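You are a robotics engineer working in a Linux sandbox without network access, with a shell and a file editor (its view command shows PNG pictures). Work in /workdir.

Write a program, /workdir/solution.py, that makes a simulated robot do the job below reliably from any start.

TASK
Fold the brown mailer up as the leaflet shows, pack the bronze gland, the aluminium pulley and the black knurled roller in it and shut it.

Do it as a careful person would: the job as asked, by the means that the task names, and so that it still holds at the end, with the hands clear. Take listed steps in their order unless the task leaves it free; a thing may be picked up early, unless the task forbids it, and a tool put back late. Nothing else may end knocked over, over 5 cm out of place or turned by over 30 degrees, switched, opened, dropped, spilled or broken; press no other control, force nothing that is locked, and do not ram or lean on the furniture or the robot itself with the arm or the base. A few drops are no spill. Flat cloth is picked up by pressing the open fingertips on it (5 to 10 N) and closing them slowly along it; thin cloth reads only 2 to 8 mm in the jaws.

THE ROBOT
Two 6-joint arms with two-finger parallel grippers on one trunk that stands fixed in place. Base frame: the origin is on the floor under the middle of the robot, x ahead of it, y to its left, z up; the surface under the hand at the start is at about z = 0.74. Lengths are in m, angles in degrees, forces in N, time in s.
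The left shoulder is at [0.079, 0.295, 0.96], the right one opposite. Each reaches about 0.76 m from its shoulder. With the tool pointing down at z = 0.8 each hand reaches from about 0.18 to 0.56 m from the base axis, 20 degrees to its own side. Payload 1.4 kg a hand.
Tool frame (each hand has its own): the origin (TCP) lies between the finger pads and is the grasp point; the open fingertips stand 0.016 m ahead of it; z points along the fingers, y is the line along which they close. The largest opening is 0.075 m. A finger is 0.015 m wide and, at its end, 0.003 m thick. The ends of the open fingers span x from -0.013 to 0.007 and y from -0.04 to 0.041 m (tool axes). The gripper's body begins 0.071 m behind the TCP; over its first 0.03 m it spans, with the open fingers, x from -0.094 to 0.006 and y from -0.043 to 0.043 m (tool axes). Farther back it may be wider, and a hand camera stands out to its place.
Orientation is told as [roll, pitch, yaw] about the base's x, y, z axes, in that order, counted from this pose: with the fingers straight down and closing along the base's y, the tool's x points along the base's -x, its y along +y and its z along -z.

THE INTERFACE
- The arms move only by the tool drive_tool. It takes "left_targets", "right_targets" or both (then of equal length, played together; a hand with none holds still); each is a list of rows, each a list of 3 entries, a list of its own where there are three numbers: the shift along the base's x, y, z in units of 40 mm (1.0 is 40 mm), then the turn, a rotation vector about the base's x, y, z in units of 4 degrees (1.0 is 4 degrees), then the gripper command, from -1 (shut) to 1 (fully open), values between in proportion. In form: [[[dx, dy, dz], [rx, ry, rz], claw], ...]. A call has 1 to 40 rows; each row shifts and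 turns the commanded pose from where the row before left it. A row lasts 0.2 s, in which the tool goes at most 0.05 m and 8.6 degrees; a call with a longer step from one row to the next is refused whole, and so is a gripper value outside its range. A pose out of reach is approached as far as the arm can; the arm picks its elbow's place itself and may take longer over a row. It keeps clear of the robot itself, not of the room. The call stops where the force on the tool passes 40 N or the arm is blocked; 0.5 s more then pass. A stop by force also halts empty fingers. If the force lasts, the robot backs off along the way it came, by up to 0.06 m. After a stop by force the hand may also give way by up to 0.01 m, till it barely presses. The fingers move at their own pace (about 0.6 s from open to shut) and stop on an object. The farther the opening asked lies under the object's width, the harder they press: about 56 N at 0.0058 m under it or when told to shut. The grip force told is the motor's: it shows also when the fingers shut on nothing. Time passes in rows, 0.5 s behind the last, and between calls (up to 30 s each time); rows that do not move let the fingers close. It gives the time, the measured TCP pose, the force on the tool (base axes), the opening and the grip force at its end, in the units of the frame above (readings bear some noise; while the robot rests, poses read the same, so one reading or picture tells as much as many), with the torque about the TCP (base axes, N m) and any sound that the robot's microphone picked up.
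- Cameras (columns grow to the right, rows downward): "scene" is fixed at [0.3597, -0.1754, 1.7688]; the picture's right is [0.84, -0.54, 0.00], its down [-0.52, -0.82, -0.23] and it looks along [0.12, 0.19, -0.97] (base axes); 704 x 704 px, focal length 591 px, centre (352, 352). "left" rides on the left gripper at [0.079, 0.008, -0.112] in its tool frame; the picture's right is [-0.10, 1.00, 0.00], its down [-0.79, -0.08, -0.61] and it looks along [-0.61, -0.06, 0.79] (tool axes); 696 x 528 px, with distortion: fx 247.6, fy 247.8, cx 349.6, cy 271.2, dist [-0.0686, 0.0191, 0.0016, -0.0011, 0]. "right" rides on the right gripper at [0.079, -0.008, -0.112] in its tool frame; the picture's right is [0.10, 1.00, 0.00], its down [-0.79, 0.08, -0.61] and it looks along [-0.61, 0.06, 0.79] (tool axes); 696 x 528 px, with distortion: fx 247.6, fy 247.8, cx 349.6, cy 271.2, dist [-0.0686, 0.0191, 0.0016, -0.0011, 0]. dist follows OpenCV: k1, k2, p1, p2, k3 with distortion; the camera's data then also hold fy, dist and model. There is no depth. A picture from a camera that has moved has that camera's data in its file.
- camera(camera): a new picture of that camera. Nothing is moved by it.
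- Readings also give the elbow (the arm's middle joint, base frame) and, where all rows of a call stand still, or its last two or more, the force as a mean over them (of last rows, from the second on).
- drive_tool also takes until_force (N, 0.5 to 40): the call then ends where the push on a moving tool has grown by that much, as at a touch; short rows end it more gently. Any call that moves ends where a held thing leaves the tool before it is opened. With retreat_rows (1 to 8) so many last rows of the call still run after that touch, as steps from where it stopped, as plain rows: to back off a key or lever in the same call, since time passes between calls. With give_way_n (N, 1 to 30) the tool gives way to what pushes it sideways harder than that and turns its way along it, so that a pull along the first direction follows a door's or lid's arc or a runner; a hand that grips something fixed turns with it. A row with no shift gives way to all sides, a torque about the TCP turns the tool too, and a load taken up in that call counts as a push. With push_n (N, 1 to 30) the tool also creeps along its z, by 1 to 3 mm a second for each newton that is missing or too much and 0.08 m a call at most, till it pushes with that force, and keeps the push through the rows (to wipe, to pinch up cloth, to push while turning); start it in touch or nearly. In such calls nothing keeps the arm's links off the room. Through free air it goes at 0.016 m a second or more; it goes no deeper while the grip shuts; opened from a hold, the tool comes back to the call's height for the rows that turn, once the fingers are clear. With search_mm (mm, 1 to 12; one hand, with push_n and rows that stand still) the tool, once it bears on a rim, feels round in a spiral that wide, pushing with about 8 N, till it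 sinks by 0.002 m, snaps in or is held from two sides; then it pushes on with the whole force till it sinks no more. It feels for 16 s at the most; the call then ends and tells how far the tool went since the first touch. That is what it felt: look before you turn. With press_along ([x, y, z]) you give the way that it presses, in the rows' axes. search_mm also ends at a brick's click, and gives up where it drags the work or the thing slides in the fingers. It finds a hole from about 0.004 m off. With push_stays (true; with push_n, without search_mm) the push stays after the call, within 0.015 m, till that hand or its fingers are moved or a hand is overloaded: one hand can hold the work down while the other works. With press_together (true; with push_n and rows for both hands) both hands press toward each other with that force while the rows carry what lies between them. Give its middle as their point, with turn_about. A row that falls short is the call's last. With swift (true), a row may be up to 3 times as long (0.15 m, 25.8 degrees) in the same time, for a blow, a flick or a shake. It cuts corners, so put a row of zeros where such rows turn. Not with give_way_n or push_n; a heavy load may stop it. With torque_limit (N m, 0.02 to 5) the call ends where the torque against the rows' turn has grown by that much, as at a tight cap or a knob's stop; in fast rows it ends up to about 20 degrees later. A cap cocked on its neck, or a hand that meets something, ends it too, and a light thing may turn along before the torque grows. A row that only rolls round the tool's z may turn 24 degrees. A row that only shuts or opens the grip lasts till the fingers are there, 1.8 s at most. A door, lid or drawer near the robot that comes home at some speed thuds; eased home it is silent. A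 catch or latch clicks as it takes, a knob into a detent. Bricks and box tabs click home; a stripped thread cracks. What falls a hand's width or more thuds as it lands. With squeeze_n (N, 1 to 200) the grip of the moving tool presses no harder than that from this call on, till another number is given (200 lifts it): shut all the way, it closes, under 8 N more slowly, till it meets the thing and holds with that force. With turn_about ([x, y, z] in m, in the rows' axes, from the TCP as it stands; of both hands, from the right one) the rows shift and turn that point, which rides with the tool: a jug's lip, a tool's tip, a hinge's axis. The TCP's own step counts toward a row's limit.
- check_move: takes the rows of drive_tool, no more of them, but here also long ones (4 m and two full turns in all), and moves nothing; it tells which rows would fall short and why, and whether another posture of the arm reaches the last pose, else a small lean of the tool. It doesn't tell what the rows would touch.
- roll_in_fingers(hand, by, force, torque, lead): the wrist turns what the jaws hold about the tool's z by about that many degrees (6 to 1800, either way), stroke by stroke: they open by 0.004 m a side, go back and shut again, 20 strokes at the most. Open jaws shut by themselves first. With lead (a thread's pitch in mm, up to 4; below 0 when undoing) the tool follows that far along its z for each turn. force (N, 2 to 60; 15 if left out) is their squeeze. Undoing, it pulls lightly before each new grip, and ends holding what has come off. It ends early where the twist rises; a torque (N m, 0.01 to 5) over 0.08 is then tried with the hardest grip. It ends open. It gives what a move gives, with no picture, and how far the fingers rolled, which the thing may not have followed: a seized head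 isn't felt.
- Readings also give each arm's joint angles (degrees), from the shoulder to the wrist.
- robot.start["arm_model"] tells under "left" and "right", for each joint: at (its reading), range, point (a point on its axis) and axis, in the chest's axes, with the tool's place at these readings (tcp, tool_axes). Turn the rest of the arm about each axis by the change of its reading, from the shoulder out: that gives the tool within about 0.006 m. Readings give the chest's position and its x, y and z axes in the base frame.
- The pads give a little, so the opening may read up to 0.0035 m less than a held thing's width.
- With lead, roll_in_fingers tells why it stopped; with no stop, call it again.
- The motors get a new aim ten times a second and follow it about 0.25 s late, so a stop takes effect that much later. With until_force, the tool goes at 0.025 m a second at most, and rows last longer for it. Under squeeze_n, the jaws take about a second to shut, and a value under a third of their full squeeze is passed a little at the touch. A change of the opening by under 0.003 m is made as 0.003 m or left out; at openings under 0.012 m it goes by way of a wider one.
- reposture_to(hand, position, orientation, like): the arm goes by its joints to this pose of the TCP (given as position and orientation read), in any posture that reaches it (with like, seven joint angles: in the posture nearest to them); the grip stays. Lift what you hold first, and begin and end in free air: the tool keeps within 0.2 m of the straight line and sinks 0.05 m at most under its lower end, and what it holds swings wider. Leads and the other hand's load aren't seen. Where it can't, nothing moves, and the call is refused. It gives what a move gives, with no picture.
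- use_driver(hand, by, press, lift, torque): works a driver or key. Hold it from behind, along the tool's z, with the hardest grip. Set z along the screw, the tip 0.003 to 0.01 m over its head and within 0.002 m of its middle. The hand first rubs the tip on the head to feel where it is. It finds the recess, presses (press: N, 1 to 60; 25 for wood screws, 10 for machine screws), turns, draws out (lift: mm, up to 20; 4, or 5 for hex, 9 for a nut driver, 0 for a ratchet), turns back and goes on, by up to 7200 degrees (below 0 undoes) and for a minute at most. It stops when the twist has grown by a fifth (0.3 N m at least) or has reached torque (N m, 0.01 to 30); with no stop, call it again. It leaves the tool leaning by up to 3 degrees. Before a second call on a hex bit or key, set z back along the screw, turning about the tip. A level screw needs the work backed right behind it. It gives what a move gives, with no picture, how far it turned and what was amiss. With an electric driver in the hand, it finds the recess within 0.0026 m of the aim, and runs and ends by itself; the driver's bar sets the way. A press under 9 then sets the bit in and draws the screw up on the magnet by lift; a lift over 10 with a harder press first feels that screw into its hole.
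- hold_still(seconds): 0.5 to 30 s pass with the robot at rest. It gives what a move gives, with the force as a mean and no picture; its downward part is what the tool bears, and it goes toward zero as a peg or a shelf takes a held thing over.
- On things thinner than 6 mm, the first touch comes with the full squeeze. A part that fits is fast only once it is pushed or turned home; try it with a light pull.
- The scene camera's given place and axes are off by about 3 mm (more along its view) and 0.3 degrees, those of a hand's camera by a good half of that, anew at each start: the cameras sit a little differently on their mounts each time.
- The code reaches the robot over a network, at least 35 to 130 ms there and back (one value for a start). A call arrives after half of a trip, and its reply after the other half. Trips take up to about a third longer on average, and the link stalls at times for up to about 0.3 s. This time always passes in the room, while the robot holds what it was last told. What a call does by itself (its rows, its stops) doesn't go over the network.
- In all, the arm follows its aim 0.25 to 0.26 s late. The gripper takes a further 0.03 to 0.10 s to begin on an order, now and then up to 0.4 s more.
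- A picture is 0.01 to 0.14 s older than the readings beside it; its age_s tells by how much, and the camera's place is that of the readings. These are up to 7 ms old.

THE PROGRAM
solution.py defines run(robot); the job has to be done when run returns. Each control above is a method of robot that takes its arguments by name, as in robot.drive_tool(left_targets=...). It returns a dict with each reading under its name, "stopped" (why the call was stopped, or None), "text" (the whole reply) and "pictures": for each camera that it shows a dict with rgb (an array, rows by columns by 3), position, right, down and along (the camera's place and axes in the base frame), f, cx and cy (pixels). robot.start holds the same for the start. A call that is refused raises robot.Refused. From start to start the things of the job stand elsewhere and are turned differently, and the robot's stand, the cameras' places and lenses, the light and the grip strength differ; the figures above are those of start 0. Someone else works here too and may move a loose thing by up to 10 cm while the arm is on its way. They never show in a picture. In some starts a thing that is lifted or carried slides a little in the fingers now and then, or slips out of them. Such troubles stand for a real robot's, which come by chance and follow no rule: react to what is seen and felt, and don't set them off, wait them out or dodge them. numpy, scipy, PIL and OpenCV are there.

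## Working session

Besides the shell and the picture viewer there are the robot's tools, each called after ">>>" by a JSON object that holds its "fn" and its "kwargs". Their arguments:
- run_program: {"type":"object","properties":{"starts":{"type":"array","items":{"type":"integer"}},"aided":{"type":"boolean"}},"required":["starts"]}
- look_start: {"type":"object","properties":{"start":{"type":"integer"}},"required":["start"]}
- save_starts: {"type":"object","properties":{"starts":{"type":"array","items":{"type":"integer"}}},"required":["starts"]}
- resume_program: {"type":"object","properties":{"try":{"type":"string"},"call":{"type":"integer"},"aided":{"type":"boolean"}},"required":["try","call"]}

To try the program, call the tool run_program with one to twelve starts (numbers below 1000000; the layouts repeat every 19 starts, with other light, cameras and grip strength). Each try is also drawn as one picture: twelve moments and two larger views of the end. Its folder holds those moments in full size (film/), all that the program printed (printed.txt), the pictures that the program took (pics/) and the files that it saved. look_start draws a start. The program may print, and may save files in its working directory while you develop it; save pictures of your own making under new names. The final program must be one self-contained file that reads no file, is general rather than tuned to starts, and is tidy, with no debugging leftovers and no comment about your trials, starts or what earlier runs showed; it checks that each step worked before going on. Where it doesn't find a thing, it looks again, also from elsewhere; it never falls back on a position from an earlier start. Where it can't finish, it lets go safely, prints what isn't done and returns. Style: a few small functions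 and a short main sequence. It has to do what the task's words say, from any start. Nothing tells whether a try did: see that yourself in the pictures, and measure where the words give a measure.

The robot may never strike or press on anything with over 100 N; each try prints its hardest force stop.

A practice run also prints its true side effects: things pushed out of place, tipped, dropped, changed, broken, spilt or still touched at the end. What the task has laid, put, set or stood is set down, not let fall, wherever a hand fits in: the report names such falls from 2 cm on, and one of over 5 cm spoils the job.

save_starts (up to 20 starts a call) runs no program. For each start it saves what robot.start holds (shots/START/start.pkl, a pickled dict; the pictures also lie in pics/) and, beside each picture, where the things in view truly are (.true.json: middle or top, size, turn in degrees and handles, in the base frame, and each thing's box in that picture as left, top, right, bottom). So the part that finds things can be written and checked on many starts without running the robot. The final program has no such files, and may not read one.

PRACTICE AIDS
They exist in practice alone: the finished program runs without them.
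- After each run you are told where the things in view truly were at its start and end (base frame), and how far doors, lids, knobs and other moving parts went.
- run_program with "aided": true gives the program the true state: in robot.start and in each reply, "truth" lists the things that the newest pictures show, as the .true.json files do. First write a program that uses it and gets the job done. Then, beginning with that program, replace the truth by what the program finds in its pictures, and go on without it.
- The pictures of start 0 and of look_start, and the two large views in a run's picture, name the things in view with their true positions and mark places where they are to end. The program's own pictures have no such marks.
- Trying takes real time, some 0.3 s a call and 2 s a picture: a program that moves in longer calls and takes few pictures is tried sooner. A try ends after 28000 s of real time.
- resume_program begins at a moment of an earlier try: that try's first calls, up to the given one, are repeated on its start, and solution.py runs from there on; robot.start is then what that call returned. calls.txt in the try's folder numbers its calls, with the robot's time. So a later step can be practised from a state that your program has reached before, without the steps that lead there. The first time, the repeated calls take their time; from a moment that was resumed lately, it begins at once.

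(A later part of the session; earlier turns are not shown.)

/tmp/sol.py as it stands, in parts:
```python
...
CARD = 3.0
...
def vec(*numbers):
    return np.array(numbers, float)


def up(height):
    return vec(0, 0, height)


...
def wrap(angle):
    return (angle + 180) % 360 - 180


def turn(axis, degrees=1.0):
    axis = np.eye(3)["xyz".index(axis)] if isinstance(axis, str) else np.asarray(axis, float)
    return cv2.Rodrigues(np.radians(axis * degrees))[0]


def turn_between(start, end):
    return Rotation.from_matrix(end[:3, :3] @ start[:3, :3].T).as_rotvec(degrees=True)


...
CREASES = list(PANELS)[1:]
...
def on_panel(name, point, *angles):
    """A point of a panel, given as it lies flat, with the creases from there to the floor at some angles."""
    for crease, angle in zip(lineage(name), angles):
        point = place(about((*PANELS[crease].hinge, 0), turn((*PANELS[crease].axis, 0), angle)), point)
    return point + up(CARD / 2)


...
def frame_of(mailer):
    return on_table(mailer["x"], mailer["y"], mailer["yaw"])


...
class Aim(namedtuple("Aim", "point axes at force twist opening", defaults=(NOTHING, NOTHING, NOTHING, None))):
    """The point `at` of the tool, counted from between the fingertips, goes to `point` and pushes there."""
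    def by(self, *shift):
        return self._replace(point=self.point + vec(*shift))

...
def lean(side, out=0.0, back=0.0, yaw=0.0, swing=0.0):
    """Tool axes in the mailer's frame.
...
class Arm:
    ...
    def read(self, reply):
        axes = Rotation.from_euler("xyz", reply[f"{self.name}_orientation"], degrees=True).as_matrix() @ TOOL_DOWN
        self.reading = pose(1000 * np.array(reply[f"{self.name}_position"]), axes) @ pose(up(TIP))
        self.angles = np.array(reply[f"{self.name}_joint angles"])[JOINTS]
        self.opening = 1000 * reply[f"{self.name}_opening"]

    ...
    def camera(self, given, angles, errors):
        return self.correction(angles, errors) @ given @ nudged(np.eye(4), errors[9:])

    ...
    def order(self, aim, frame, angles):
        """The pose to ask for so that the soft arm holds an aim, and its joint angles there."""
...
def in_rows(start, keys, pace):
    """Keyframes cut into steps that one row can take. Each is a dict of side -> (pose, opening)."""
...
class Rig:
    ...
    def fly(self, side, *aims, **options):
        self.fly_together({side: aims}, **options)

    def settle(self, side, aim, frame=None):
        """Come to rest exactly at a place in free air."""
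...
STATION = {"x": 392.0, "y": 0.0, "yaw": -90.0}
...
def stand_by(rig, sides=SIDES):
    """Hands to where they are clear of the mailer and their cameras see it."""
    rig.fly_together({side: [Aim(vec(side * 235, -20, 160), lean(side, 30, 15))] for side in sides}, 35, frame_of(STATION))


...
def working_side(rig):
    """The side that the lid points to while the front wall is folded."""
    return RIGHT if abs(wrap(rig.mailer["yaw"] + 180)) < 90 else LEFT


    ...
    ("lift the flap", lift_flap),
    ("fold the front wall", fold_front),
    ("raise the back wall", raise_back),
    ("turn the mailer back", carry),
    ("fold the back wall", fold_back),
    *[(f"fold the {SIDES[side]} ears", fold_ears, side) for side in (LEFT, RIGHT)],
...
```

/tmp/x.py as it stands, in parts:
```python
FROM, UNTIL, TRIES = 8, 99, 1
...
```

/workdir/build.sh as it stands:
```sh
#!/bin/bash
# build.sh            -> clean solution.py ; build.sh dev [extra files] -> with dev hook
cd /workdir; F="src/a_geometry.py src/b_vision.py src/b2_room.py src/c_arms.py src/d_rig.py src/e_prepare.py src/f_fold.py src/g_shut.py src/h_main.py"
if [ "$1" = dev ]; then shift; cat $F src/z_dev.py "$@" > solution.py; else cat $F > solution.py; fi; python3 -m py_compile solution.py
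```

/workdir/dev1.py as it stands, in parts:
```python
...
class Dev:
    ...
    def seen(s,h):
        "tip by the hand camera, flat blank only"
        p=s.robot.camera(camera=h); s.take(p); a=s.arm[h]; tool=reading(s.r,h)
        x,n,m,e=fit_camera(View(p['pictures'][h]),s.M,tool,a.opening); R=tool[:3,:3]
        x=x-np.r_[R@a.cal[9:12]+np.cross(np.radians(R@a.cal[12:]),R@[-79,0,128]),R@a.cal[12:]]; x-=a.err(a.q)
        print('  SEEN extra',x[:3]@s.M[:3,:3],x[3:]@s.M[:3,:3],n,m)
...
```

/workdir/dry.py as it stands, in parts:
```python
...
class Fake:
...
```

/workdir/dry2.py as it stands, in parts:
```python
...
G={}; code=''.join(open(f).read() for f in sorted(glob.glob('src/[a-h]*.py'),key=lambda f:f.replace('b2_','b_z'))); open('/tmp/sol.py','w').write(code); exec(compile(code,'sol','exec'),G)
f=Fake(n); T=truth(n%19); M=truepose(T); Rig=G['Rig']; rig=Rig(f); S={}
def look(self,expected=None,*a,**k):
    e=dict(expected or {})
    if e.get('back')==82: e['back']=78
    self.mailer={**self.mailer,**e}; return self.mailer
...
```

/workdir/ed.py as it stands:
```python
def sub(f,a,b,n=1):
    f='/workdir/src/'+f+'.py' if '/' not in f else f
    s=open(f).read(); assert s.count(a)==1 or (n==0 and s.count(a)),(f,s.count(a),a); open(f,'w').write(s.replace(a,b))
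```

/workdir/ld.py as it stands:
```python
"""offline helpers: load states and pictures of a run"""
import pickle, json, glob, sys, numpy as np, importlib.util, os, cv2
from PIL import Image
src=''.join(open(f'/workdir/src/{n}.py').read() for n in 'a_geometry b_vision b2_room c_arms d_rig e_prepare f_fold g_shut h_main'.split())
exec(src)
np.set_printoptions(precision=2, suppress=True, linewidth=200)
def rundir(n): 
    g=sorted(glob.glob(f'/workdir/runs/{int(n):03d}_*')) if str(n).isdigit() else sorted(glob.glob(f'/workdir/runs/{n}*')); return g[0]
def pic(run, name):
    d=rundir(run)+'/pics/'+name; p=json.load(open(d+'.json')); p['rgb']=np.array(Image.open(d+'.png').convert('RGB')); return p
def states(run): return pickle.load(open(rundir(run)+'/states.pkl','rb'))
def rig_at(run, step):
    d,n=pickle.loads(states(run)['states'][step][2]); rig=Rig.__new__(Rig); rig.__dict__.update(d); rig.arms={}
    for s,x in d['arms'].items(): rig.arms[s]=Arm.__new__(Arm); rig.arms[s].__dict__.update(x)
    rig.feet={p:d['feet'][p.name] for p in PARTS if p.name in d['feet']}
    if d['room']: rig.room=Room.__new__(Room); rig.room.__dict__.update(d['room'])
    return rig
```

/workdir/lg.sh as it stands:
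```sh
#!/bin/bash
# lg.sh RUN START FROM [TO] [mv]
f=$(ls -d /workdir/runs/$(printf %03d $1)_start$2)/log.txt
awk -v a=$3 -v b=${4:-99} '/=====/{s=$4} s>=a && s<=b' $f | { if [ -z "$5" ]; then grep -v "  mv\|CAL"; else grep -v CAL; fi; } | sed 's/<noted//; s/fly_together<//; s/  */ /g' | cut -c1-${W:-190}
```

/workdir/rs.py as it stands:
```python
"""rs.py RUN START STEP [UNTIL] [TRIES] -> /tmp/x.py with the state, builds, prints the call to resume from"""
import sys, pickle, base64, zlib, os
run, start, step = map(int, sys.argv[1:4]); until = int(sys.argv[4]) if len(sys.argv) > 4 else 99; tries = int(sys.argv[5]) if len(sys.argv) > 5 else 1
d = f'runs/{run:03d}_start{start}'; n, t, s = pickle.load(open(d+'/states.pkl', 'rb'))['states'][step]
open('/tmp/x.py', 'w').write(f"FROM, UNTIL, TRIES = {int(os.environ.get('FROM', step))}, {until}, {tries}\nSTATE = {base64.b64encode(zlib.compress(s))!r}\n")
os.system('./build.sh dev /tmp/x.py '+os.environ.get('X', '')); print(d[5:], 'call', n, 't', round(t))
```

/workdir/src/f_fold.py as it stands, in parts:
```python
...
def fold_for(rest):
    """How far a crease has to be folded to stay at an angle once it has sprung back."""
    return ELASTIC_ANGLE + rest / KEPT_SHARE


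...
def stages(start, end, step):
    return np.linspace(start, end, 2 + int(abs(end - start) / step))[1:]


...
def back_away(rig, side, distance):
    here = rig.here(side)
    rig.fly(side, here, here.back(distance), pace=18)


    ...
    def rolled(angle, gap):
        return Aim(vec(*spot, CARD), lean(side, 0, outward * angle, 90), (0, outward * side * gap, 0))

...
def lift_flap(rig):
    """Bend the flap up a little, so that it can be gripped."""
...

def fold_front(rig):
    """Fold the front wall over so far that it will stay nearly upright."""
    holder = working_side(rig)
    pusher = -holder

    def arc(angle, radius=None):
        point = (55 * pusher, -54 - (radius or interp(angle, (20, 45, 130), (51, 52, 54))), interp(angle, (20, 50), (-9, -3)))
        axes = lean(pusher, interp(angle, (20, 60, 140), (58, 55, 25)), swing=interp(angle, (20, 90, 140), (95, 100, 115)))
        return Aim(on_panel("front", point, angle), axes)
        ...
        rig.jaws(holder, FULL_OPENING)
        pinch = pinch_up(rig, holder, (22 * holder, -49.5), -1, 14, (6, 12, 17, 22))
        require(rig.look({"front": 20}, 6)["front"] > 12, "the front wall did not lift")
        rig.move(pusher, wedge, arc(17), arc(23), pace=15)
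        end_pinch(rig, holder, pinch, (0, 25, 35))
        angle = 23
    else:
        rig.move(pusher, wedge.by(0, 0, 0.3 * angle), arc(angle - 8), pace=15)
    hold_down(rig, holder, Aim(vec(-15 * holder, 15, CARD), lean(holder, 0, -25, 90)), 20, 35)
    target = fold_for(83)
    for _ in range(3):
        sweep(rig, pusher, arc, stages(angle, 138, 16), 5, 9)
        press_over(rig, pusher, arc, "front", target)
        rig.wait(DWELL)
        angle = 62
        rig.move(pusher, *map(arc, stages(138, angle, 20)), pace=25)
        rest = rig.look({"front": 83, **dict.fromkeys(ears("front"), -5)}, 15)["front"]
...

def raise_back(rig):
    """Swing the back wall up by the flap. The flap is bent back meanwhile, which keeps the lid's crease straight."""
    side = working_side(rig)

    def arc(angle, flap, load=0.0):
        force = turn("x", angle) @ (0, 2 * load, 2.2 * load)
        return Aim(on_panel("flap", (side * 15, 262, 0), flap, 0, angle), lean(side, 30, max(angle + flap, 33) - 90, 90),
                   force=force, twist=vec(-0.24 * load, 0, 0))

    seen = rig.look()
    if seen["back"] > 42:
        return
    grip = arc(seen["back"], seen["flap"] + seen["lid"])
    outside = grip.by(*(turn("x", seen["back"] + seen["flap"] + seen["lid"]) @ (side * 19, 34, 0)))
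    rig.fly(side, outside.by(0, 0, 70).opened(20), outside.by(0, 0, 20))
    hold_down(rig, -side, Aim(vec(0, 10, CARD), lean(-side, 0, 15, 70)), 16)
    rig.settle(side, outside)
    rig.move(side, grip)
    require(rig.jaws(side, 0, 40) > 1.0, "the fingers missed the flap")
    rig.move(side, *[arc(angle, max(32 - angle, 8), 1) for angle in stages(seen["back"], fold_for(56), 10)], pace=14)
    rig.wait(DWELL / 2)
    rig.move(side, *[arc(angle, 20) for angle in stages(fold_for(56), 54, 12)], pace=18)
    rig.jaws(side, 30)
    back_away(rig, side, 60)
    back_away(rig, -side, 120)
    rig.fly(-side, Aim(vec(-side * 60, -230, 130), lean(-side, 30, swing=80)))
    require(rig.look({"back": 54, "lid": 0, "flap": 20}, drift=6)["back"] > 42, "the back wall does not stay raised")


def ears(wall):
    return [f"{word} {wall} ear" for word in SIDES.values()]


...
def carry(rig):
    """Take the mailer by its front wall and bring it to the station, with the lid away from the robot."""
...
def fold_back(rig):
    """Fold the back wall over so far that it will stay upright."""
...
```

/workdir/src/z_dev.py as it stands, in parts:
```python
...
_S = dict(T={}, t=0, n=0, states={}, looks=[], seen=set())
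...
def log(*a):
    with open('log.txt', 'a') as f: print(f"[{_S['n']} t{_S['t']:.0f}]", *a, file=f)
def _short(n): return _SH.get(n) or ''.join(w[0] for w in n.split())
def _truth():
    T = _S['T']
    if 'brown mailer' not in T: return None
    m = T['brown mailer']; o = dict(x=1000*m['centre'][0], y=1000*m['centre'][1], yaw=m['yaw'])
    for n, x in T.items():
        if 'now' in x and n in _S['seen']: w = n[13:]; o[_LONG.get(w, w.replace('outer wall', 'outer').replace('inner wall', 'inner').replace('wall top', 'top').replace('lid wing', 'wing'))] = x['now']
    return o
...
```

```bash
cd /workdir && W=170 ./lg.sh 87 4 8 8 mv; W=170 ./lg.sh 87 4 9 99
```

```text
[170 t0] ===== 8 raise the back wall
[173 t0] LOOK raise_back [403.7 52.1 -15.3] [ 1.7 7.1 -0.3] sh0.96 F=82 Fl=25
[174 t212] mv fly l [-34. 289.2 50.5] e[-0.1 1. -2.7]
[175 t218] mv fly r [ 0. 10. 7.] e[-1.7 -5.5 0.6]
[176 t220] mv move<hold_down r [ 0. 10. 3.] e[-4.7 -7.3 0.1] F[ 0. 0. -16.] a[-1.3 0.9 0. ]
[177 t221] mv fly l [-34. 289.2 30.5] e[-1.3 -0.4 -2.1]
[178 t222] mv fly l [-34. 289.2 30.5] e[ 0.2 1.1 -2.1]
[179 t223] mv move<raise_back l [-15. 258.4 16. ] e[-1.8 0.4 -3.1]
[180 t225] jaws l 0 -> 2.2 34.3
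[181 t232] !! : row 35 (row 35: the arm would meet the other arm; short by 0.004 m and 1.0 degrees)
[181 t232] mv move<raise_back l [-15. 18.5 206.2] e[ 2.5 49.2 9.7] F[ 0. -2.5 1.7] a[ 0.8 -0.9 2.2]
[183 t239] mv move<raise_back l [-15. 164.6 175.5] e[-0.1 5.3 -2.5]
[184 t240] jaws l 30 -> 30.3 0.4
[185 t242] mv fly l [-45.2 194.6 222.9] e[ 1.5 13.2 -0.9]
[186 t245] mv fly r [ -3.3 -26. 119.4] e[-0.6 0.2 -5.3]
[187 t249] mv fly r [ 60. -230. 130.] e[-0.6 -0.1 -1.9]
[191 t251] LOOK raise_back [403.7 52.1 -15.3] [ 0.7 -0.9 0.7] tilt31 sh0.22 F=82(79) B=-0(31) Fl=25(16)
[191 t251] EXC the mailer does not look as it should
[192 t254] mv move<let_go l [-43.6 208.1 222.3] e[-0.5 3.5 1.1]
[193 t255] jaws l 75.0 -> 75.1 0.1
[194 t257] mv fly l [-79. 232. 322.8] e[ 0.1 3.6 -1.8]
[195 t258] mv move<let_go r [ 59.3 -230.3 128. ] e[-1.1 -0.1 -1.2]
[196 t259] jaws r 0 -> 0.0 40.5
[197 t261] mv fly r [ 65.4 -264.5 233.8] e[-0.4 0.1 -3.6]
[198 t263] mv stand_by l [-235. -20. 160.] e[-3.3 0.1 6.8] r [235. -20. 160.] e[-1. 0. 1.5]
[198 t263] END
```

```bash
cd /workdir && cat > film.py <<'E'
"film.py RUN START idx... -> v/a.png"
import sys,glob
from PIL import Image,ImageDraw
d=f'runs/{int(sys.argv[1]):03d}_start{sys.argv[2]}'; F=sorted(glob.glob(d+'/film/*.png')); print([f.split('/')[-1][:-4] for f in F])
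F=[F[int(i)] for i in sys.argv[3:]] or F; cols=min(4,len(F)); W=Image.new('RGB',(400*cols,400*((len(F)+cols-1)//cols)))
for k,f in enumerate(F):
    i=Image.open(f).convert('RGB'); i=i.crop(((i.width-i.height)//2,0,(i.width+i.height)//2,i.height)).resize((400,400)); ImageDraw.Draw(i).text((3,3),f.split('/')[-1],fill=(255,255,0)); W.paste(i,(k%cols*400,k//cols*400))
W.save('v/a.png')
E
python3 film.py 87 4 4 5 6 7 8 9 10 11
```

```text
['00_145s', '01_153s', '02_165s', '03_174s', '04_184s', '05_199s', '06_209s', '07_221s', '08_233s', '09_245s', '10_251s', '11_263s']
```

View /workdir/v/a.png

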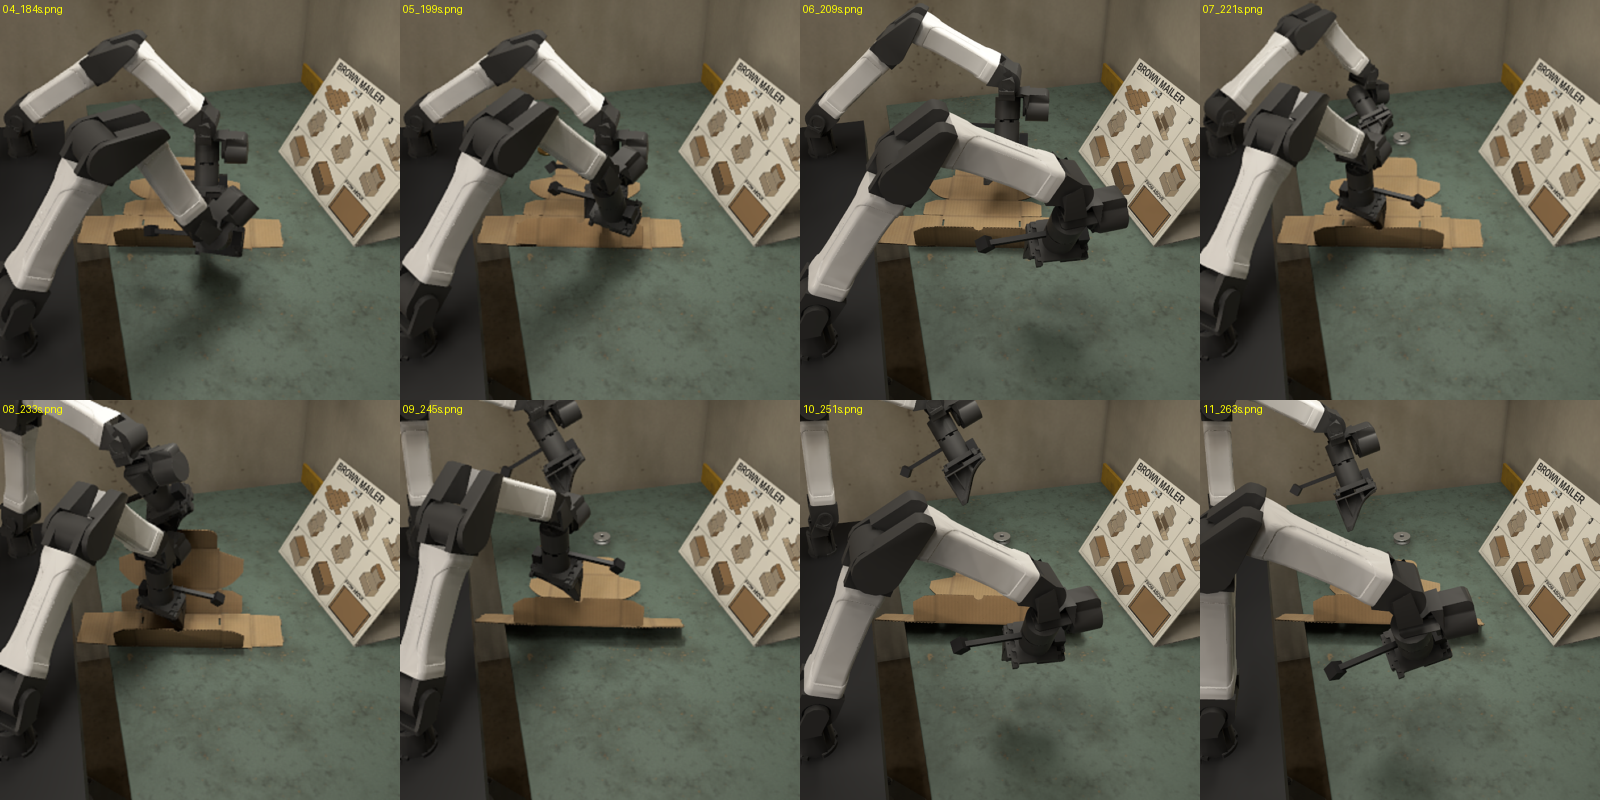

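```bash
cd /workdir && python3 - <<'E'
from ed import sub
sub('z_dev','''    _S['r'] = r
    return r
''','''    _S['r'] = r
    if _S.get('step') in PEEK:
        for c in ('scene', 'left', 'right'): self.robot.camera(camera=c)
        tr = _truth(); _S['peek'] = f" || {vec(tr['x'], tr['y'], tr['yaw'])} t{_S['T']['brown mailer']['tilt']} " + ' '.join(f"{_short(n)}={tr[n]:.0f}" for n in CREASES if abs(tr.get(n, 0)) > 3 and n not in self.locked)
    return r
''')
sub('z_dev','''print(f"[{_S['n']} t{_S['t']:.0f}]", *a, file=f)''','''print(f"[{_S['n']} t{_S['t']:.0f}]", *a, _S.pop('peek', '') if a[0] in ('  mv', '  jaws') else '', file=f)''')
sub('z_dev',"STATE, FROM, UNTIL, TRIES = None, 0, 99, 3","STATE, FROM, UNTIL, TRIES, PEEK = None, 0, 99, 3, ()")
sub('z_dev',"log('=====', i, name)","log('=====', i, name); _S['step'] = i")
E
sed -i 's|STATE = {base64|PEEK = {os.environ.get("PEEK", "()")}\\nSTATE = {base64|' rs.py && sed -i "s|{os.environ.get(\"PEEK\", \"()\")}|{os.environ.get('PEEK', '()')}|" rs.py && PEEK="(8,)" python3 rs.py 86 4 8 && head -c 100 /tmp/x.py
```

```text
086_start4 call 170 t 209
FROM, UNTIL, TRIES = 8, 99, 1
PEEK = (8,)
STATE = b'eJztnHk8Vdv//7chZI6EBlOpbgMRpQxrG0JEiaTIPM9zhtTR
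```

>>> {"fn": "resume_program", "kwargs": {"try": "086_start4", "call": 170, "aided": true}}

```text
start 4: the program ran to its end; ended at 265 s after 90 calls; force stops 0; side effects: none; picture: runs/088_start4/film.png
truly, at the start (base frame, m): brown mailer middle [0.5, -0.004, 0.741], turned 35.0 degrees; bronze gland middle [0.38, 0.416, 0.748], turned 142.0 degrees; brown mailer inside top [0.497, 0.0, 0.743], turned 35.0 degrees; aluminium pulley middle [0.486, 0.318, 0.748], turned -1.0 degrees; black knurled roller middle [0.382, -0.178, 0.748], turned -124.0 degrees; brown mailer tuck flap middle [0.355, 0.205, 0.741], turned to -0.0 degrees (shut 90.0, open 0.0); brown mailer lid middle [0.401, 0.138, 0.741], turned to -0.0 degrees (shut 90.0, open 0.0); brown mailer left back ear middle [0.353, -0.001, 0.741], turned to 0.0 degrees (shut 90.0, open 0.0); brown mailer left inner wall middle [0.332, -0.12, 0.741], turned to 0.0 degrees (shut 90.0, open 0.0); brown mailer left wall top middle [0.362, -0.099, 0.741], turned to 0.0 degrees (shut 90.0, open 0.0); brown mailer left lid wing middle [0.31, 0.075, 0.741], turned to 0.0 degrees (shut 90.0, open 0.0); brown mailer left outer wall middle [0.391, -0.079, 0.741], turned to -0.0 degrees (shut 90.0, open 0.0); brown mailer right lid wing middle [0.493, 0.201, 0.741], turned to 0.0 degrees (shut 90.0, open 0.0); brown mailer back wall middle [0.45, 0.068, 0.741], turned to -0.0 degrees (shut 90.0, open 0.0); brown mailer left front ear middle [0.451, -0.142, 0.741], turned to -0.0 degrees (shut 90.0, open 0.0); brown mailer right back ear middle [0.549, 0.134, 0.741], turned to 0.0 degrees (shut 90.0, open 0.0)
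truly, at the end (base frame, m): brown mailer middle [0.402, 0.052, 0.769], turned -15.0 degrees; bronze gland middle [0.38, 0.416, 0.748], turned 142.0 degrees; brown mailer inside top [0.403, 0.057, 0.769], turned -15.0 degrees; aluminium pulley middle [0.546, 0.433, 0.748], turned 11.0 degrees; black knurled roller middle [0.368, -0.446, 0.748], turned -169.0 degrees; brown mailer left lid wing middle [0.338, 0.241, 0.742], turned to 0.1 degrees (shut 90.0, open 0.0); brown mailer lid middle [0.445, 0.212, 0.742], turned to 0.2 degrees (shut 90.0, open 0.0); brown mailer tuck flap middle [0.466, 0.289, 0.75], turned to 16.5 degrees (shut 90.0, open 0.0); brown mailer left back ear middle [0.308, 0.159, 0.742], turned to 0.1 degrees (shut 90.0, open 0.0); brown mailer back wall middle [0.423, 0.129, 0.742], turned to 30.1 degrees (shut 90.0, open 0.0); brown mailer left front ear middle [0.278, 0.048, 0.827], turned to -1.0 degrees (shut 90.0, open 0.0); brown mailer left outer wall middle [0.275, 0.087, 0.77], turned to 0.7 degrees (shut 90.0, open 0.0); brown mailer front wall middle [0.393, 0.018, 0.827], turned to 79.1 degrees (shut 90.0, open 0.0); brown mailer left wall top middle [0.24, 0.097, 0.77], turned to -0.0 degrees (shut 90.0, open 0.0); brown mailer left inner wall middle [0.206, 0.106, 0.77], turned to 0.0 degrees (shut 90.0, open 0.0); brown mailer right lid wing middle [0.553, 0.183, 0.742], turned to 0.0 degrees (shut 90.0, open 0.0)
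truly, parts that move: brown mailer tuck flap turns from 90 (shut) to 0 (open) degrees: -0 at the start, -0 to 29.8 on the way, 16.5 at the end; brown mailer lid turns from 90 (shut) to 0 (open) degrees: -0 at the start, -0 to 4.2 on the way, 0.2 at the end; brown mailer left back ear turns from 90 (shut) to 0 (open) degrees: 0 at the start, 0 to 0.1 on the way, 0.1 at the end; brown mailer left inner wall turns from 90 (shut) to 0 (open) degrees: 0 at the start, 0 to 0 on the way, 0 at the end; brown mailer left wall top turns from 90 (shut) to 0 (open) degrees: 0 at the start, 0 to 0 on the way, -0 at the end; brown mailer left lid wing turns from 90 (shut) to 0 (open) degrees: 0 at the start, 0 to 0.1 on the way, 0.1 at the end; brown mailer left outer wall turns from 90 (shut) to 0 (open) degrees: -0 at the start, -0 to 1 on the way, 0.7 at the end; brown mailer right lid wing turns from 90 (shut) to 0 (open) degrees: 0 at the start, 0 to 0 on the way, 0 at the end
t252 8 raise the back wall: the mailer does not look as it should
GAVE UP
t 265
```

```bash
cd /workdir && W=220 ./lg.sh 88 4 8 8 mv | sed -n 8,18p
```

```text
[197 t225] jaws l 0 -> 2.2 34.7 || [402. 45. -15.] t0 F=83 Fl=30
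[198 t233] !! : row 35 (row 35: the arm would meet the other arm; short by 0.005 m and 1.0 degrees) 
[201 t233] mv move<raise_back l [-15. 18.5 206.2] e[ 3.8 48.5 9.4] F[ 0. -2.5 1.7] a[-0.1 -1. 2. ] || [402. 45. -15.] t5 F=83 B=72 Lid=4 Fl=24
[209 t240] mv move<raise_back l [-15. 164.6 175.5] e[-0.5 5.3 -2.2] || [402. 46. -15.] t0 F=83 B=52 Fl=14
[213 t241] jaws l 30 -> 30.3 0.1 || [402. 46. -15.] t0 F=83 B=46 Fl=16
[217 t243] mv fly l [-45.5 195. 223.6] e[-0.1 14. 1.4] || [402. 46. -15.] t0 F=83 B=32 Fl=16
[221 t246] mv fly r [ -3.2 -26.2 119.4] e[-1. 0.3 -4.6] || [402. 52. -15.] t30 F=79 B=30
[225 t250] mv fly r [ 60. -230. 130.] e[-1. 0.8 -1.3] || [402. 52. -15.] t30 F=79 B=30 Fl=16
[232 t252] LOOK raise_back [403.8 52. -15.3] [ 1.8 0. -0.3] tilt30 sh0.24 F=82(79) B=-1(30) Fl=25(16) 
[232 t252] EXC the mailer does not look as it should 
[236 t255] mv move<let_go l [-45.5 209.5 225.2] e[-0.4 3.6 1.9] || [402. 52. -15.] t30 F=79 B=30 Fl=16
```

```bash
cd /workdir && cat > /tmp/a.py <<'E'
exec(open('/workdir/ld.py').read())
rig=rig_at('088_start4',8); side=working_side(rig); arm=rig.arms[side]
def arc(angle, flap, load=0.0):
    force = turn("x", angle) @ (0, 2 * load, 2.2 * load)
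    return Aim(on_panel("flap", (side * 15, 262, 0), flap, 0, angle), lean(side, 30, max(angle + flap, 33) - 90, 90), force=force, twist=vec(-0.24 * load, 0, 0))
M=frame_of(rig.mailer); ang=arm.angles; keys=[]
g0,ang=arm.order(arc(0,25),M,ang)
for a in stages(0,fold_for(56),10):
    aim=arc(a,max(32-a,8),1); g,ang=arm.order(aim,M,ang); keys.append({side:(g,0)}); L=np.linalg.inv(M)@g
    print(round(a),aim.point,L[:3,3]-aim.point,turn_between(aim.axes,L[:3,:3]),ang)
print(len(in_rows({side:g0},keys,14)), arm.sag)
E
python3 /tmp/a.py; grep -h "would meet" runs/0[3-7]*/printed.txt | head -3 | cut -c1-400
```

```text
10 [-15.   253.79  50.51] [-3.37 -3.74  9.64] [ 0.44 -5.14  0.24] [-22.59  52.35  90.53  43.34  28.33 -25.04]
20 [-15.   246.34  78.78] [-3.91 -6.23 11.59] [-0.19 -5.07  0.12] [-21.77  47.35  92.4   44.95  28.25 -23.32]
30 [-15.   232.12 108.34] [-3.71 -8.66 13.4 ] [-0.59 -5.19 -0.41] [-19.2   38.17  98.12  41.2   31.87 -18.05]
39 [-15.   211.24 137.2 ] [ -2.13 -11.2   15.16] [-0.72 -5.47 -1.2 ] [-13.98  26.03 104.99  35.8   40.86 -11.29]
49 [-15.   185.74 162.08] [ -0.01 -14.24  17.14] [-0.98 -5.77 -1.83] [ -6.94  16.09 108.92  33.59  51.43  -5.66]
59 [-15.   156.36 182.23] [  2.46 -18.12  19.27] [-1.49 -6.1  -2.27] [  1.99   8.94 110.24  33.68  63.65  -0.62]
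69 [-15.   123.97 197.06] [  4.77 -23.11  20.97] [-2.37 -6.38 -2.54] [ 12.5    5.27 109.15  35.43  77.25   4.18]
79 [-15.    89.53 206.14] [  6.14 -29.01  21.2 ] [-3.57 -6.4  -2.63] [ 23.75   5.5  105.8   38.57  91.4    8.96]
89 [-15.    54.04 209.2 ] [  5.9  -34.96  19.1 ] [-4.86 -6.04 -2.55] [ 34.59   9.6  100.2   43.16 104.98  13.93]
98 [-15.    18.54 206.15] [  3.99 -39.8   14.65] [-5.96 -5.4  -2.31] [ 44.1   17.12  92.22  49.57 117.07  19.27]
36 [-3.31 -0.56 -0.55 -0.14 -0.   -0.06]
- l [ -60.  -123.5   37. ] F[-1.3 -1.1  2.5] o0 r [ 80.  -86.7  23.6] F[-0.  -0.1  0.4] o75 : row 21 (row 21: the arm would meet the robot's body; short by 0.006 m and 0.0 degrees)
- l [ -60.1 -124.7   36. ] F[-1.3 -0.1  1.2] o0 r [ 79.5 -84.8  22.6] F[-0.2  1.1  0.8] o75 : row 21 (row 21: the arm would meet the robot's body; short by 0.006 m and 0.0 degrees)
under l [ -59.7 -124.8   36.1] F[-0.3  0.8  1. ] o0 : row 1 (row 1: the arm would meet the robot's body; short by 0.012 m and 0.0 degrees)
```

```bash
cd /workdir && python3 - <<'E'
from ed import sub
s=open('src/f_fold.py').read()
a=s.index('def raise_back(rig):'); b=s.index('def ears(wall):'); body=s[a:b]; s=s[:a]+s[b:]
s=s.replace('def fold_front(rig):',body+'def fold_front(rig):'); open('src/f_fold.py','w').write(s)
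sub('f_fold','Aim(vec(0, 10, CARD), lean(-side, 0, 15, 70)), 16)','Aim(vec(0, 15, CARD), lean(-side, 38, swing=85)), 16)')
sub('f_fold','''    back_away(rig, -side, 120)
    rig.fly(-side, Aim(vec(-side * 60, -230, 130), lean(-side, 30, swing=80)))
''','''    back_away(rig, -side, 160)
''')
sub('f_fold','(0, 2 * load, 2.2 * load)','(0, load, 2 * load)')
sub('f_fold','stages(fold_for(56), 54, 12)','stages(fold_for(56), 50, 12)')
sub('f_fold','lean(holder, 0, -25, 90)), 20, 35)','lean(holder, 0, -22, 90)), 20, 35)')
sub('h_main','''    ("fold the front wall", fold_front),
    ("raise the back wall", raise_back),
''','''    ("raise the back wall", raise_back),
    ("fold the front wall", fold_front),
''')
s=open('dry2.py').read()
s=s.replace("f=Fake(n);","import os\nif os.environ.get('REAL'): G['JOINT_STIFFNESS']=G['JOINT_STIFFNESS']*1e3\nf=Fake(n);"); open('dry2.py','w').write(s)
E
for s in 4 16; do python3 dry2.py $s; REAL=1 python3 dry2.py $s; done 2>&1 | cut -c1-200
```

```text
mailer [500, -4, 35] edge 232.0
dry ok 2 360 calls 613 s
mailer [500, -4, 35] edge 232.0
dry ok 2 360 calls 553 s
mailer [313, 54, -97] edge 184.0
dry ok 2 368 calls 631 s
mailer [313, 54, -97] edge 184.0
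dry ok 2 368 calls 569 s
```

```bash
cd /workdir && python3 rs.py 85 4 7
```

```text
085_start4 call 120 t 145
```

>>> {"fn": "resume_program", "kwargs": {"try": "085_start4", "call": 120, "aided": true}}

```text
start 4: the program ran to its end; ended at 212 s after 36 calls; force stops 0; side effects: none; picture: runs/089_start4/film.png
truly, at the start (base frame, m): brown mailer middle [0.5, -0.004, 0.741], turned 35.0 degrees; bronze gland middle [0.38, 0.416, 0.748], turned 142.0 degrees; brown mailer inside top [0.497, 0.0, 0.743], turned 35.0 degrees; aluminium pulley middle [0.486, 0.318, 0.748], turned -1.0 degrees; black knurled roller middle [0.382, -0.178, 0.748], turned -124.0 degrees; brown mailer tuck flap middle [0.355, 0.205, 0.741], turned to -0.0 degrees (shut 90.0, open 0.0); brown mailer lid middle [0.401, 0.138, 0.741], turned to -0.0 degrees (shut 90.0, open 0.0); brown mailer left back ear middle [0.353, -0.001, 0.741], turned to 0.0 degrees (shut 90.0, open 0.0); brown mailer left inner wall middle [0.332, -0.12, 0.741], turned to 0.0 degrees (shut 90.0, open 0.0); brown mailer left wall top middle [0.362, -0.099, 0.741], turned to 0.0 degrees (shut 90.0, open 0.0); brown mailer left lid wing middle [0.31, 0.075, 0.741], turned to 0.0 degrees (shut 90.0, open 0.0); brown mailer left outer wall middle [0.391, -0.079, 0.741], turned to -0.0 degrees (shut 90.0, open 0.0); brown mailer right lid wing middle [0.493, 0.201, 0.741], turned to 0.0 degrees (shut 90.0, open 0.0); brown mailer back wall middle [0.45, 0.068, 0.741], turned to -0.0 degrees (shut 90.0, open 0.0); brown mailer left front ear middle [0.451, -0.142, 0.741], turned to -0.0 degrees (shut 90.0, open 0.0); brown mailer right back ear middle [0.549, 0.134, 0.741], turned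 to 0.0 degrees (shut 90.0, open 0.0)
truly, at the end (base frame, m): brown mailer middle [0.412, -0.038, 0.741], turned -8.0 degrees; brown mailer inside top [0.413, -0.034, 0.743], turned -8.0 degrees; aluminium pulley middle [0.546, 0.433, 0.748], turned 11.0 degrees; black knurled roller middle [0.368, -0.446, 0.748], turned -169.0 degrees; brown mailer tuck flap middle [0.439, 0.152, 0.885], turned to 18.6 degrees (shut 90.0, open 0.0); brown mailer left lid wing middle [0.322, 0.116, 0.823], turned to 0.0 degrees (shut 90.0, open 0.0); brown mailer lid middle [0.432, 0.1, 0.823], turned to 0.1 degrees (shut 90.0, open 0.0); brown mailer front wall middle [0.4, -0.124, 0.742], turned to 0.1 degrees (shut 90.0, open 0.0); brown mailer left front ear middle [0.282, -0.106, 0.742], turned to 0.1 degrees (shut 90.0, open 0.0); brown mailer right front ear middle [0.518, -0.14, 0.742], turned to 0.1 degrees (shut 90.0, open 0.0); brown mailer left back ear middle [0.305, 0.055, 0.763], turned to 0.0 degrees (shut 90.0, open 0.0); brown mailer right lid wing middle [0.542, 0.085, 0.823], turned to 0.0 degrees (shut 90.0, open 0.0); brown mailer back wall middle [0.423, 0.039, 0.764], turned to 43.2 degrees (shut 90.0, open 0.0); brown mailer left outer wall middle [0.282, -0.02, 0.742], turned to 0.1 degrees (shut 90.0, open 0.0); brown mailer right outer wall middle [0.542, -0.057, 0.742], turned to 0.0 degrees (shut 90.0, open 0.0); brown mailer left wall top middle [0.246, -0.015, 0.742], turned to -0.0 degrees (shut 90.0, open 0.0)
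truly, parts that move: brown mailer tuck flap turns from 90 (shut) to 0 (open) degrees: -0 at the start, -0 to 30.5 on the way, 18.6 at the end; brown mailer lid turns from 90 (shut) to 0 (open) degrees: -0 at the start, -0 to 6.7 on the way, 0.1 at the end; brown mailer left back ear turns from 90 (shut) to 0 (open) degrees: 0 at the start, 0 to 0 on the way, 0 at the end; brown mailer left inner wall turns from 90 (shut) to 0 (open) degrees: 0 at the start, 0 to 0 on the way, 0 at the end; brown mailer left wall top turns from 90 (shut) to 0 (open) degrees: 0 at the start, 0 to 0 on the way, -0 at the end; brown mailer left lid wing turns from 90 (shut) to 0 (open) degrees: 0 at the start, 0 to 0 on the way, 0 at the end; brown mailer left outer wall turns from 90 (shut) to 0 (open) degrees: -0 at the start, -0 to 0.1 on the way, 0.1 at the end; brown mailer right lid wing turns from 90 (shut) to 0 (open) degrees: 0 at the start, 0 to 0 on the way, 0 at the end
t200 8 fold the front wall: the fingers missed the wall's edge
GAVE UP
t 212
```

```bash
cd /workdir && W=170 ./lg.sh 89 4 7 7 mv | grep "move<raise\|!!"; W=170 ./lg.sh 89 4 7 99
```

```text
[128 t158] mv move<raise_back l [-15. 258.2 19.4] e[-1.8 2.7 -2.4] 
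[130 t167] mv move<raise_back l [-15. 18.5 206.2] e[ 3.3 -2.6 3.6] F[ 0. -2.1 0.7] a[-1.8 -1.4 -0.8] 
[132 t174] mv move<raise_back l [-15. 176.4 167.3] e[3.3 1. 3. ] 
[120 t0] ===== 7 raise the back wall 
[123 t0] LOOK raise_back [400.6 46.3 -16.2] [ 0.6 7.3 -0.2] sh0.94 Fl=26(24) 
[129 t160] jaws l 0 -> 2.2 34.0 
[133 t176] jaws l 30 -> 30.3 0.1 
[139 t182] LOOK raise_back [402.3 46.3 -16.8] [1.3 6.3 0.2] sh0.88 B=47 Fl=19 
[139 t182] ===== 8 fold the front wall 
[142 t182] LOOK fold_front [402.6 46.2 -16.8] [1.6 6.2 0.2] sh0.88 B=47 Fl=19 
[144 t186] jaws l 75.0 -> 75.1 0.1 
[149 t200] jaws l 0 -> 18.1 5.4 
[149 t200] FAILED the fingers missed the wall's edge 
[149 t200] EXC the fingers missed the wall's edge 
[151 t202] jaws l 0 -> 0.0 0.2 
[152 t206] !! : row 12 (row 12: joint 4 at its end (1 is at the shoulder); short by 0.018 m and 0.0 degrees) 
[154 t207] jaws r 0 -> 0.0 40.2 
[156 t212] END 
```

```bash
cd /workdir && W=190 ./lg.sh 89 4 8 8 mv | sed -n 2,22p; python3 film.py 89 4 8 9 10 11
```

```text
[142 t182] LOOK fold_front [402.6 46.2 -16.8] [1.6 6.2 0.2] sh0.88 B=47 Fl=19 
[143 t185] mv fly r [ 55. -185. 25.] e[ 0.2 -2.1 2.9] 
[144 t186] jaws l 75.0 -> 75.1 0.1 
[145 t190] mv fly l [-22. -49.5 18. ] e[-0.3 -0.5 1.8] 
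[146 t190] mv fly l [-22. -49.5 10. ] e[-1.7 -0. 0.3] 
[147 t191] mv fly l [-22. -49.5 10. ] e[-0.6 0.1 0.3] 
[148 t194] mv move<pinch_up l [-22. -49.5 3. ] e[-2. -0.7 -1.9] F[ 0. 4. -24.] a[-3.3 2.5 0.4] 
[149 t200] jaws l 0 -> 18.1 5.4 
[149 t200] FAILED the fingers missed the wall's edge 
[149 t200] EXC the fingers missed the wall's edge 
[150 t201] mv move<let_go l [-20.7 -94.7 0.6] e[2.1 0.2 4.5] 
[151 t202] jaws l 0 -> 0.0 0.2 
[152 t206] !! : row 12 (row 12: joint 4 at its end (1 is at the shoulder); short by 0.018 m and 0.0 degrees) 
[152 t206] mv fly l [-18.8 -94.6 190. ] e[ 19.1 -8.4 -17.7] 
[153 t206] mv move<let_go r [ 55.4 -187.2 27.8] e[ 0.3 -0.3 0.6] 
[154 t207] jaws r 0 -> 0.0 40.2 
[155 t210] mv fly r [ 50. -246.2 157.3] e[-3.2 0.5 -2.1] 
[156 t212] mv stand_by l [-235. -20. 160.] e[-17.2 -16.7 -3. ] r [235. -20. 160.] e[-0.3 -0.6 -1. ] 
[156 t212] END 
['00_145s', '01_145s', '02_153s', '03_153s', '04_167s', '05_177s', '06_182s', '07_183s', '08_194s', '09_194s', '10_205s', '11_212s']
```

View /workdir/v/a.png

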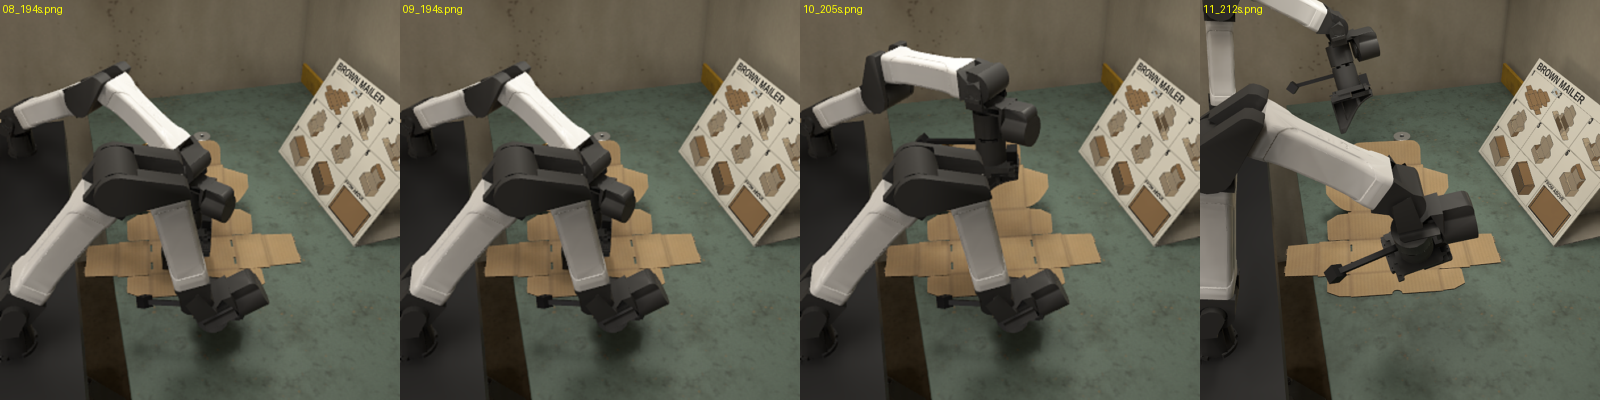

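```bash
cd /workdir && python3 - <<'E'
from ed import sub
sub('f_fold','flat, force = rolled(-3.5, gap)','flat, force = rolled(-6, gap)')
sub('f_fold','''flat.by(0, 0, 50), flat.by(0, 0, 15))
    rig.settle(side, flat.by(0, 0, 7))''','''flat.by(0, 0, 50), flat.by(0, 0, 18))
    rig.settle(side, flat.by(0, 0, 10))''')
sub('h_main','''pace=18)
    stand_by(rig)''','''pace=18)
    if rig.mailer["back"] < 20 or abs(wrap(rig.mailer["yaw"] - STATION["yaw"])) < 30:
        stand_by(rig)''')
sub('f_fold','''    if seen["back"] > 42:''','''    if seen["back"] > 40:''')
sub('f_fold','''rig.look({"back": 54, "lid": 0, "flap": 20}, drift=6)["back"] > 42''','''rig.look({"back": 50, "lid": 0, "flap": 20}, drift=6)["back"] > 40''')
sub('f_fold','stages(seen["back"], fold_for(56), 10)','stages(seen["back"], 104, 10)')
sub('f_fold','stages(fold_for(56), 50, 12)','stages(104, 52, 12)')
E
for s in 4 16; do python3 dry2.py $s; REAL=1 python3 dry2.py $s; done 2>&1 | cut -c1-200 | grep -v "^mailer"; python3 rs.py 89 4 8
```

```text
dry ok 2 360 calls 614 s
dry ok 2 360 calls 554 s
dry ok 2 368 calls 631 s
dry ok 2 368 calls 570 s
089_start4 call 139 t 182
```

>>> {"fn": "resume_program", "kwargs": {"try": "089_start4", "call": 139, "aided": true}}

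```text
start 4: the program ran to its end; ended at 210 s after 16 calls; force stops 0; side effects: none; picture: runs/090_start4/film.png
truly, at the start (base frame, m): brown mailer middle [0.5, -0.004, 0.741], turned 35.0 degrees; bronze gland middle [0.38, 0.416, 0.748], turned 142.0 degrees; brown mailer inside top [0.497, 0.0, 0.743], turned 35.0 degrees; aluminium pulley middle [0.486, 0.318, 0.748], turned -1.0 degrees; black knurled roller middle [0.382, -0.178, 0.748], turned -124.0 degrees; brown mailer tuck flap middle [0.355, 0.205, 0.741], turned to -0.0 degrees (shut 90.0, open 0.0); brown mailer lid middle [0.401, 0.138, 0.741], turned to -0.0 degrees (shut 90.0, open 0.0); brown mailer left back ear middle [0.353, -0.001, 0.741], turned to 0.0 degrees (shut 90.0, open 0.0); brown mailer left inner wall middle [0.332, -0.12, 0.741], turned to 0.0 degrees (shut 90.0, open 0.0); brown mailer left wall top middle [0.362, -0.099, 0.741], turned to 0.0 degrees (shut 90.0, open 0.0); brown mailer left lid wing middle [0.31, 0.075, 0.741], turned to 0.0 degrees (shut 90.0, open 0.0); brown mailer left outer wall middle [0.391, -0.079, 0.741], turned to -0.0 degrees (shut 90.0, open 0.0); brown mailer right lid wing middle [0.493, 0.201, 0.741], turned to 0.0 degrees (shut 90.0, open 0.0); brown mailer back wall middle [0.45, 0.068, 0.741], turned to -0.0 degrees (shut 90.0, open 0.0); brown mailer left front ear middle [0.451, -0.142, 0.741], turned to -0.0 degrees (shut 90.0, open 0.0); brown mailer right back ear middle [0.549, 0.134, 0.741], turned to 0.0 degrees (shut 90.0, open 0.0)
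truly, at the end (base frame, m): brown mailer middle [0.42, -0.04, 0.741], turned -6.0 degrees; bronze gland middle [0.38, 0.416, 0.748], turned 142.0 degrees; brown mailer inside top [0.42, -0.036, 0.743], turned -6.0 degrees; aluminium pulley middle [0.546, 0.433, 0.748], turned 11.0 degrees; black knurled roller middle [0.368, -0.446, 0.748], turned -169.0 degrees; brown mailer front wall middle [0.411, -0.126, 0.742], turned to 0.1 degrees (shut 90.0, open 0.0); brown mailer left front ear middle [0.293, -0.113, 0.742], turned to 0.1 degrees (shut 90.0, open 0.0); brown mailer left outer wall middle [0.289, -0.027, 0.742], turned to 0.1 degrees (shut 90.0, open 0.0); brown mailer back wall middle [0.427, 0.038, 0.764], turned to 43.6 degrees (shut 90.0, open 0.0); brown mailer left back ear middle [0.309, 0.048, 0.763], turned to 0.0 degrees (shut 90.0, open 0.0); brown mailer lid middle [0.433, 0.099, 0.823], turned to 0.3 degrees (shut 90.0, open 0.0); brown mailer left lid wing middle [0.322, 0.11, 0.823], turned to 0.0 degrees (shut 90.0, open 0.0); brown mailer left wall top middle [0.253, -0.024, 0.742], turned to -0.0 degrees (shut 90.0, open 0.0); brown mailer left inner wall middle [0.217, -0.02, 0.742], turned to 0.0 degrees (shut 90.0, open 0.0); brown mailer tuck flap middle [0.438, 0.15, 0.886], turned to 19.1 degrees (shut 90.0, open 0.0); brown mailer right front ear middle [0.53, -0.136, 0.742], turned to 0.1 degrees (shut 90.0, open 0.0)
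truly, parts that move: brown mailer tuck flap turns from 90 (shut) to 0 (open) degrees: -0 at the start, -0 to 30.5 on the way, 19.1 at the end; brown mailer lid turns from 90 (shut) to 0 (open) degrees: -0 at the start, -0 to 6.7 on the way, 0.3 at the end; brown mailer left back ear turns from 90 (shut) to 0 (open) degrees: 0 at the start, 0 to 0 on the way, 0 at the end; brown mailer left inner wall turns from 90 (shut) to 0 (open) degrees: 0 at the start, 0 to 0 on the way, 0 at the end; brown mailer left wall top turns from 90 (shut) to 0 (open) degrees: 0 at the start, 0 to 0 on the way, -0 at the end; brown mailer left lid wing turns from 90 (shut) to 0 (open) degrees: 0 at the start, 0 to 0 on the way, 0 at the end; brown mailer left outer wall turns from 90 (shut) to 0 (open) degrees: -0 at the start, -0 to 0.1 on the way, 0.1 at the end; brown mailer right lid wing turns from 90 (shut) to 0 (open) degrees: 0 at the start, 0 to 0 on the way, 0 at the end
t200 8 fold the front wall: the fingers missed the wall's edge
GAVE UP
t 210
```

```bash
cd /workdir && W=170 ./lg.sh 90 4 8 8 mv | grep "move<pinch" | head -1; W=170 ./lg.sh 90 4 7 99
```

```text
[148 t194] mv move<pinch_up l [-22. -49.5 3. ] e[-1.3 -2.1 1.1] F[ 0. 4. -24.] a[-3.4 3. 0.3] 
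[139 t0] ===== 8 fold the front wall 
[142 t0] LOOK fold_front [402.5 46.2 -16.8] [1.5 6.2 0.2] sh0.88 B=47 Fl=19 
[144 t186] jaws l 75.0 -> 75.1 0.0 
[149 t200] jaws l 0 -> 0.0 43.5 
[149 t200] FAILED the fingers missed the wall's edge 
[149 t200] EXC the fingers missed the wall's edge 
[151 t203] jaws l 0 -> 0.0 42.7 
[152 t205] !! : row 11 (row 11: joint 4 at its end (1 is at the shoulder); short by 0.017 m and 0.0 degrees) 
[154 t207] jaws r 0 -> 0.0 40.6 
[155 t210] END 
```

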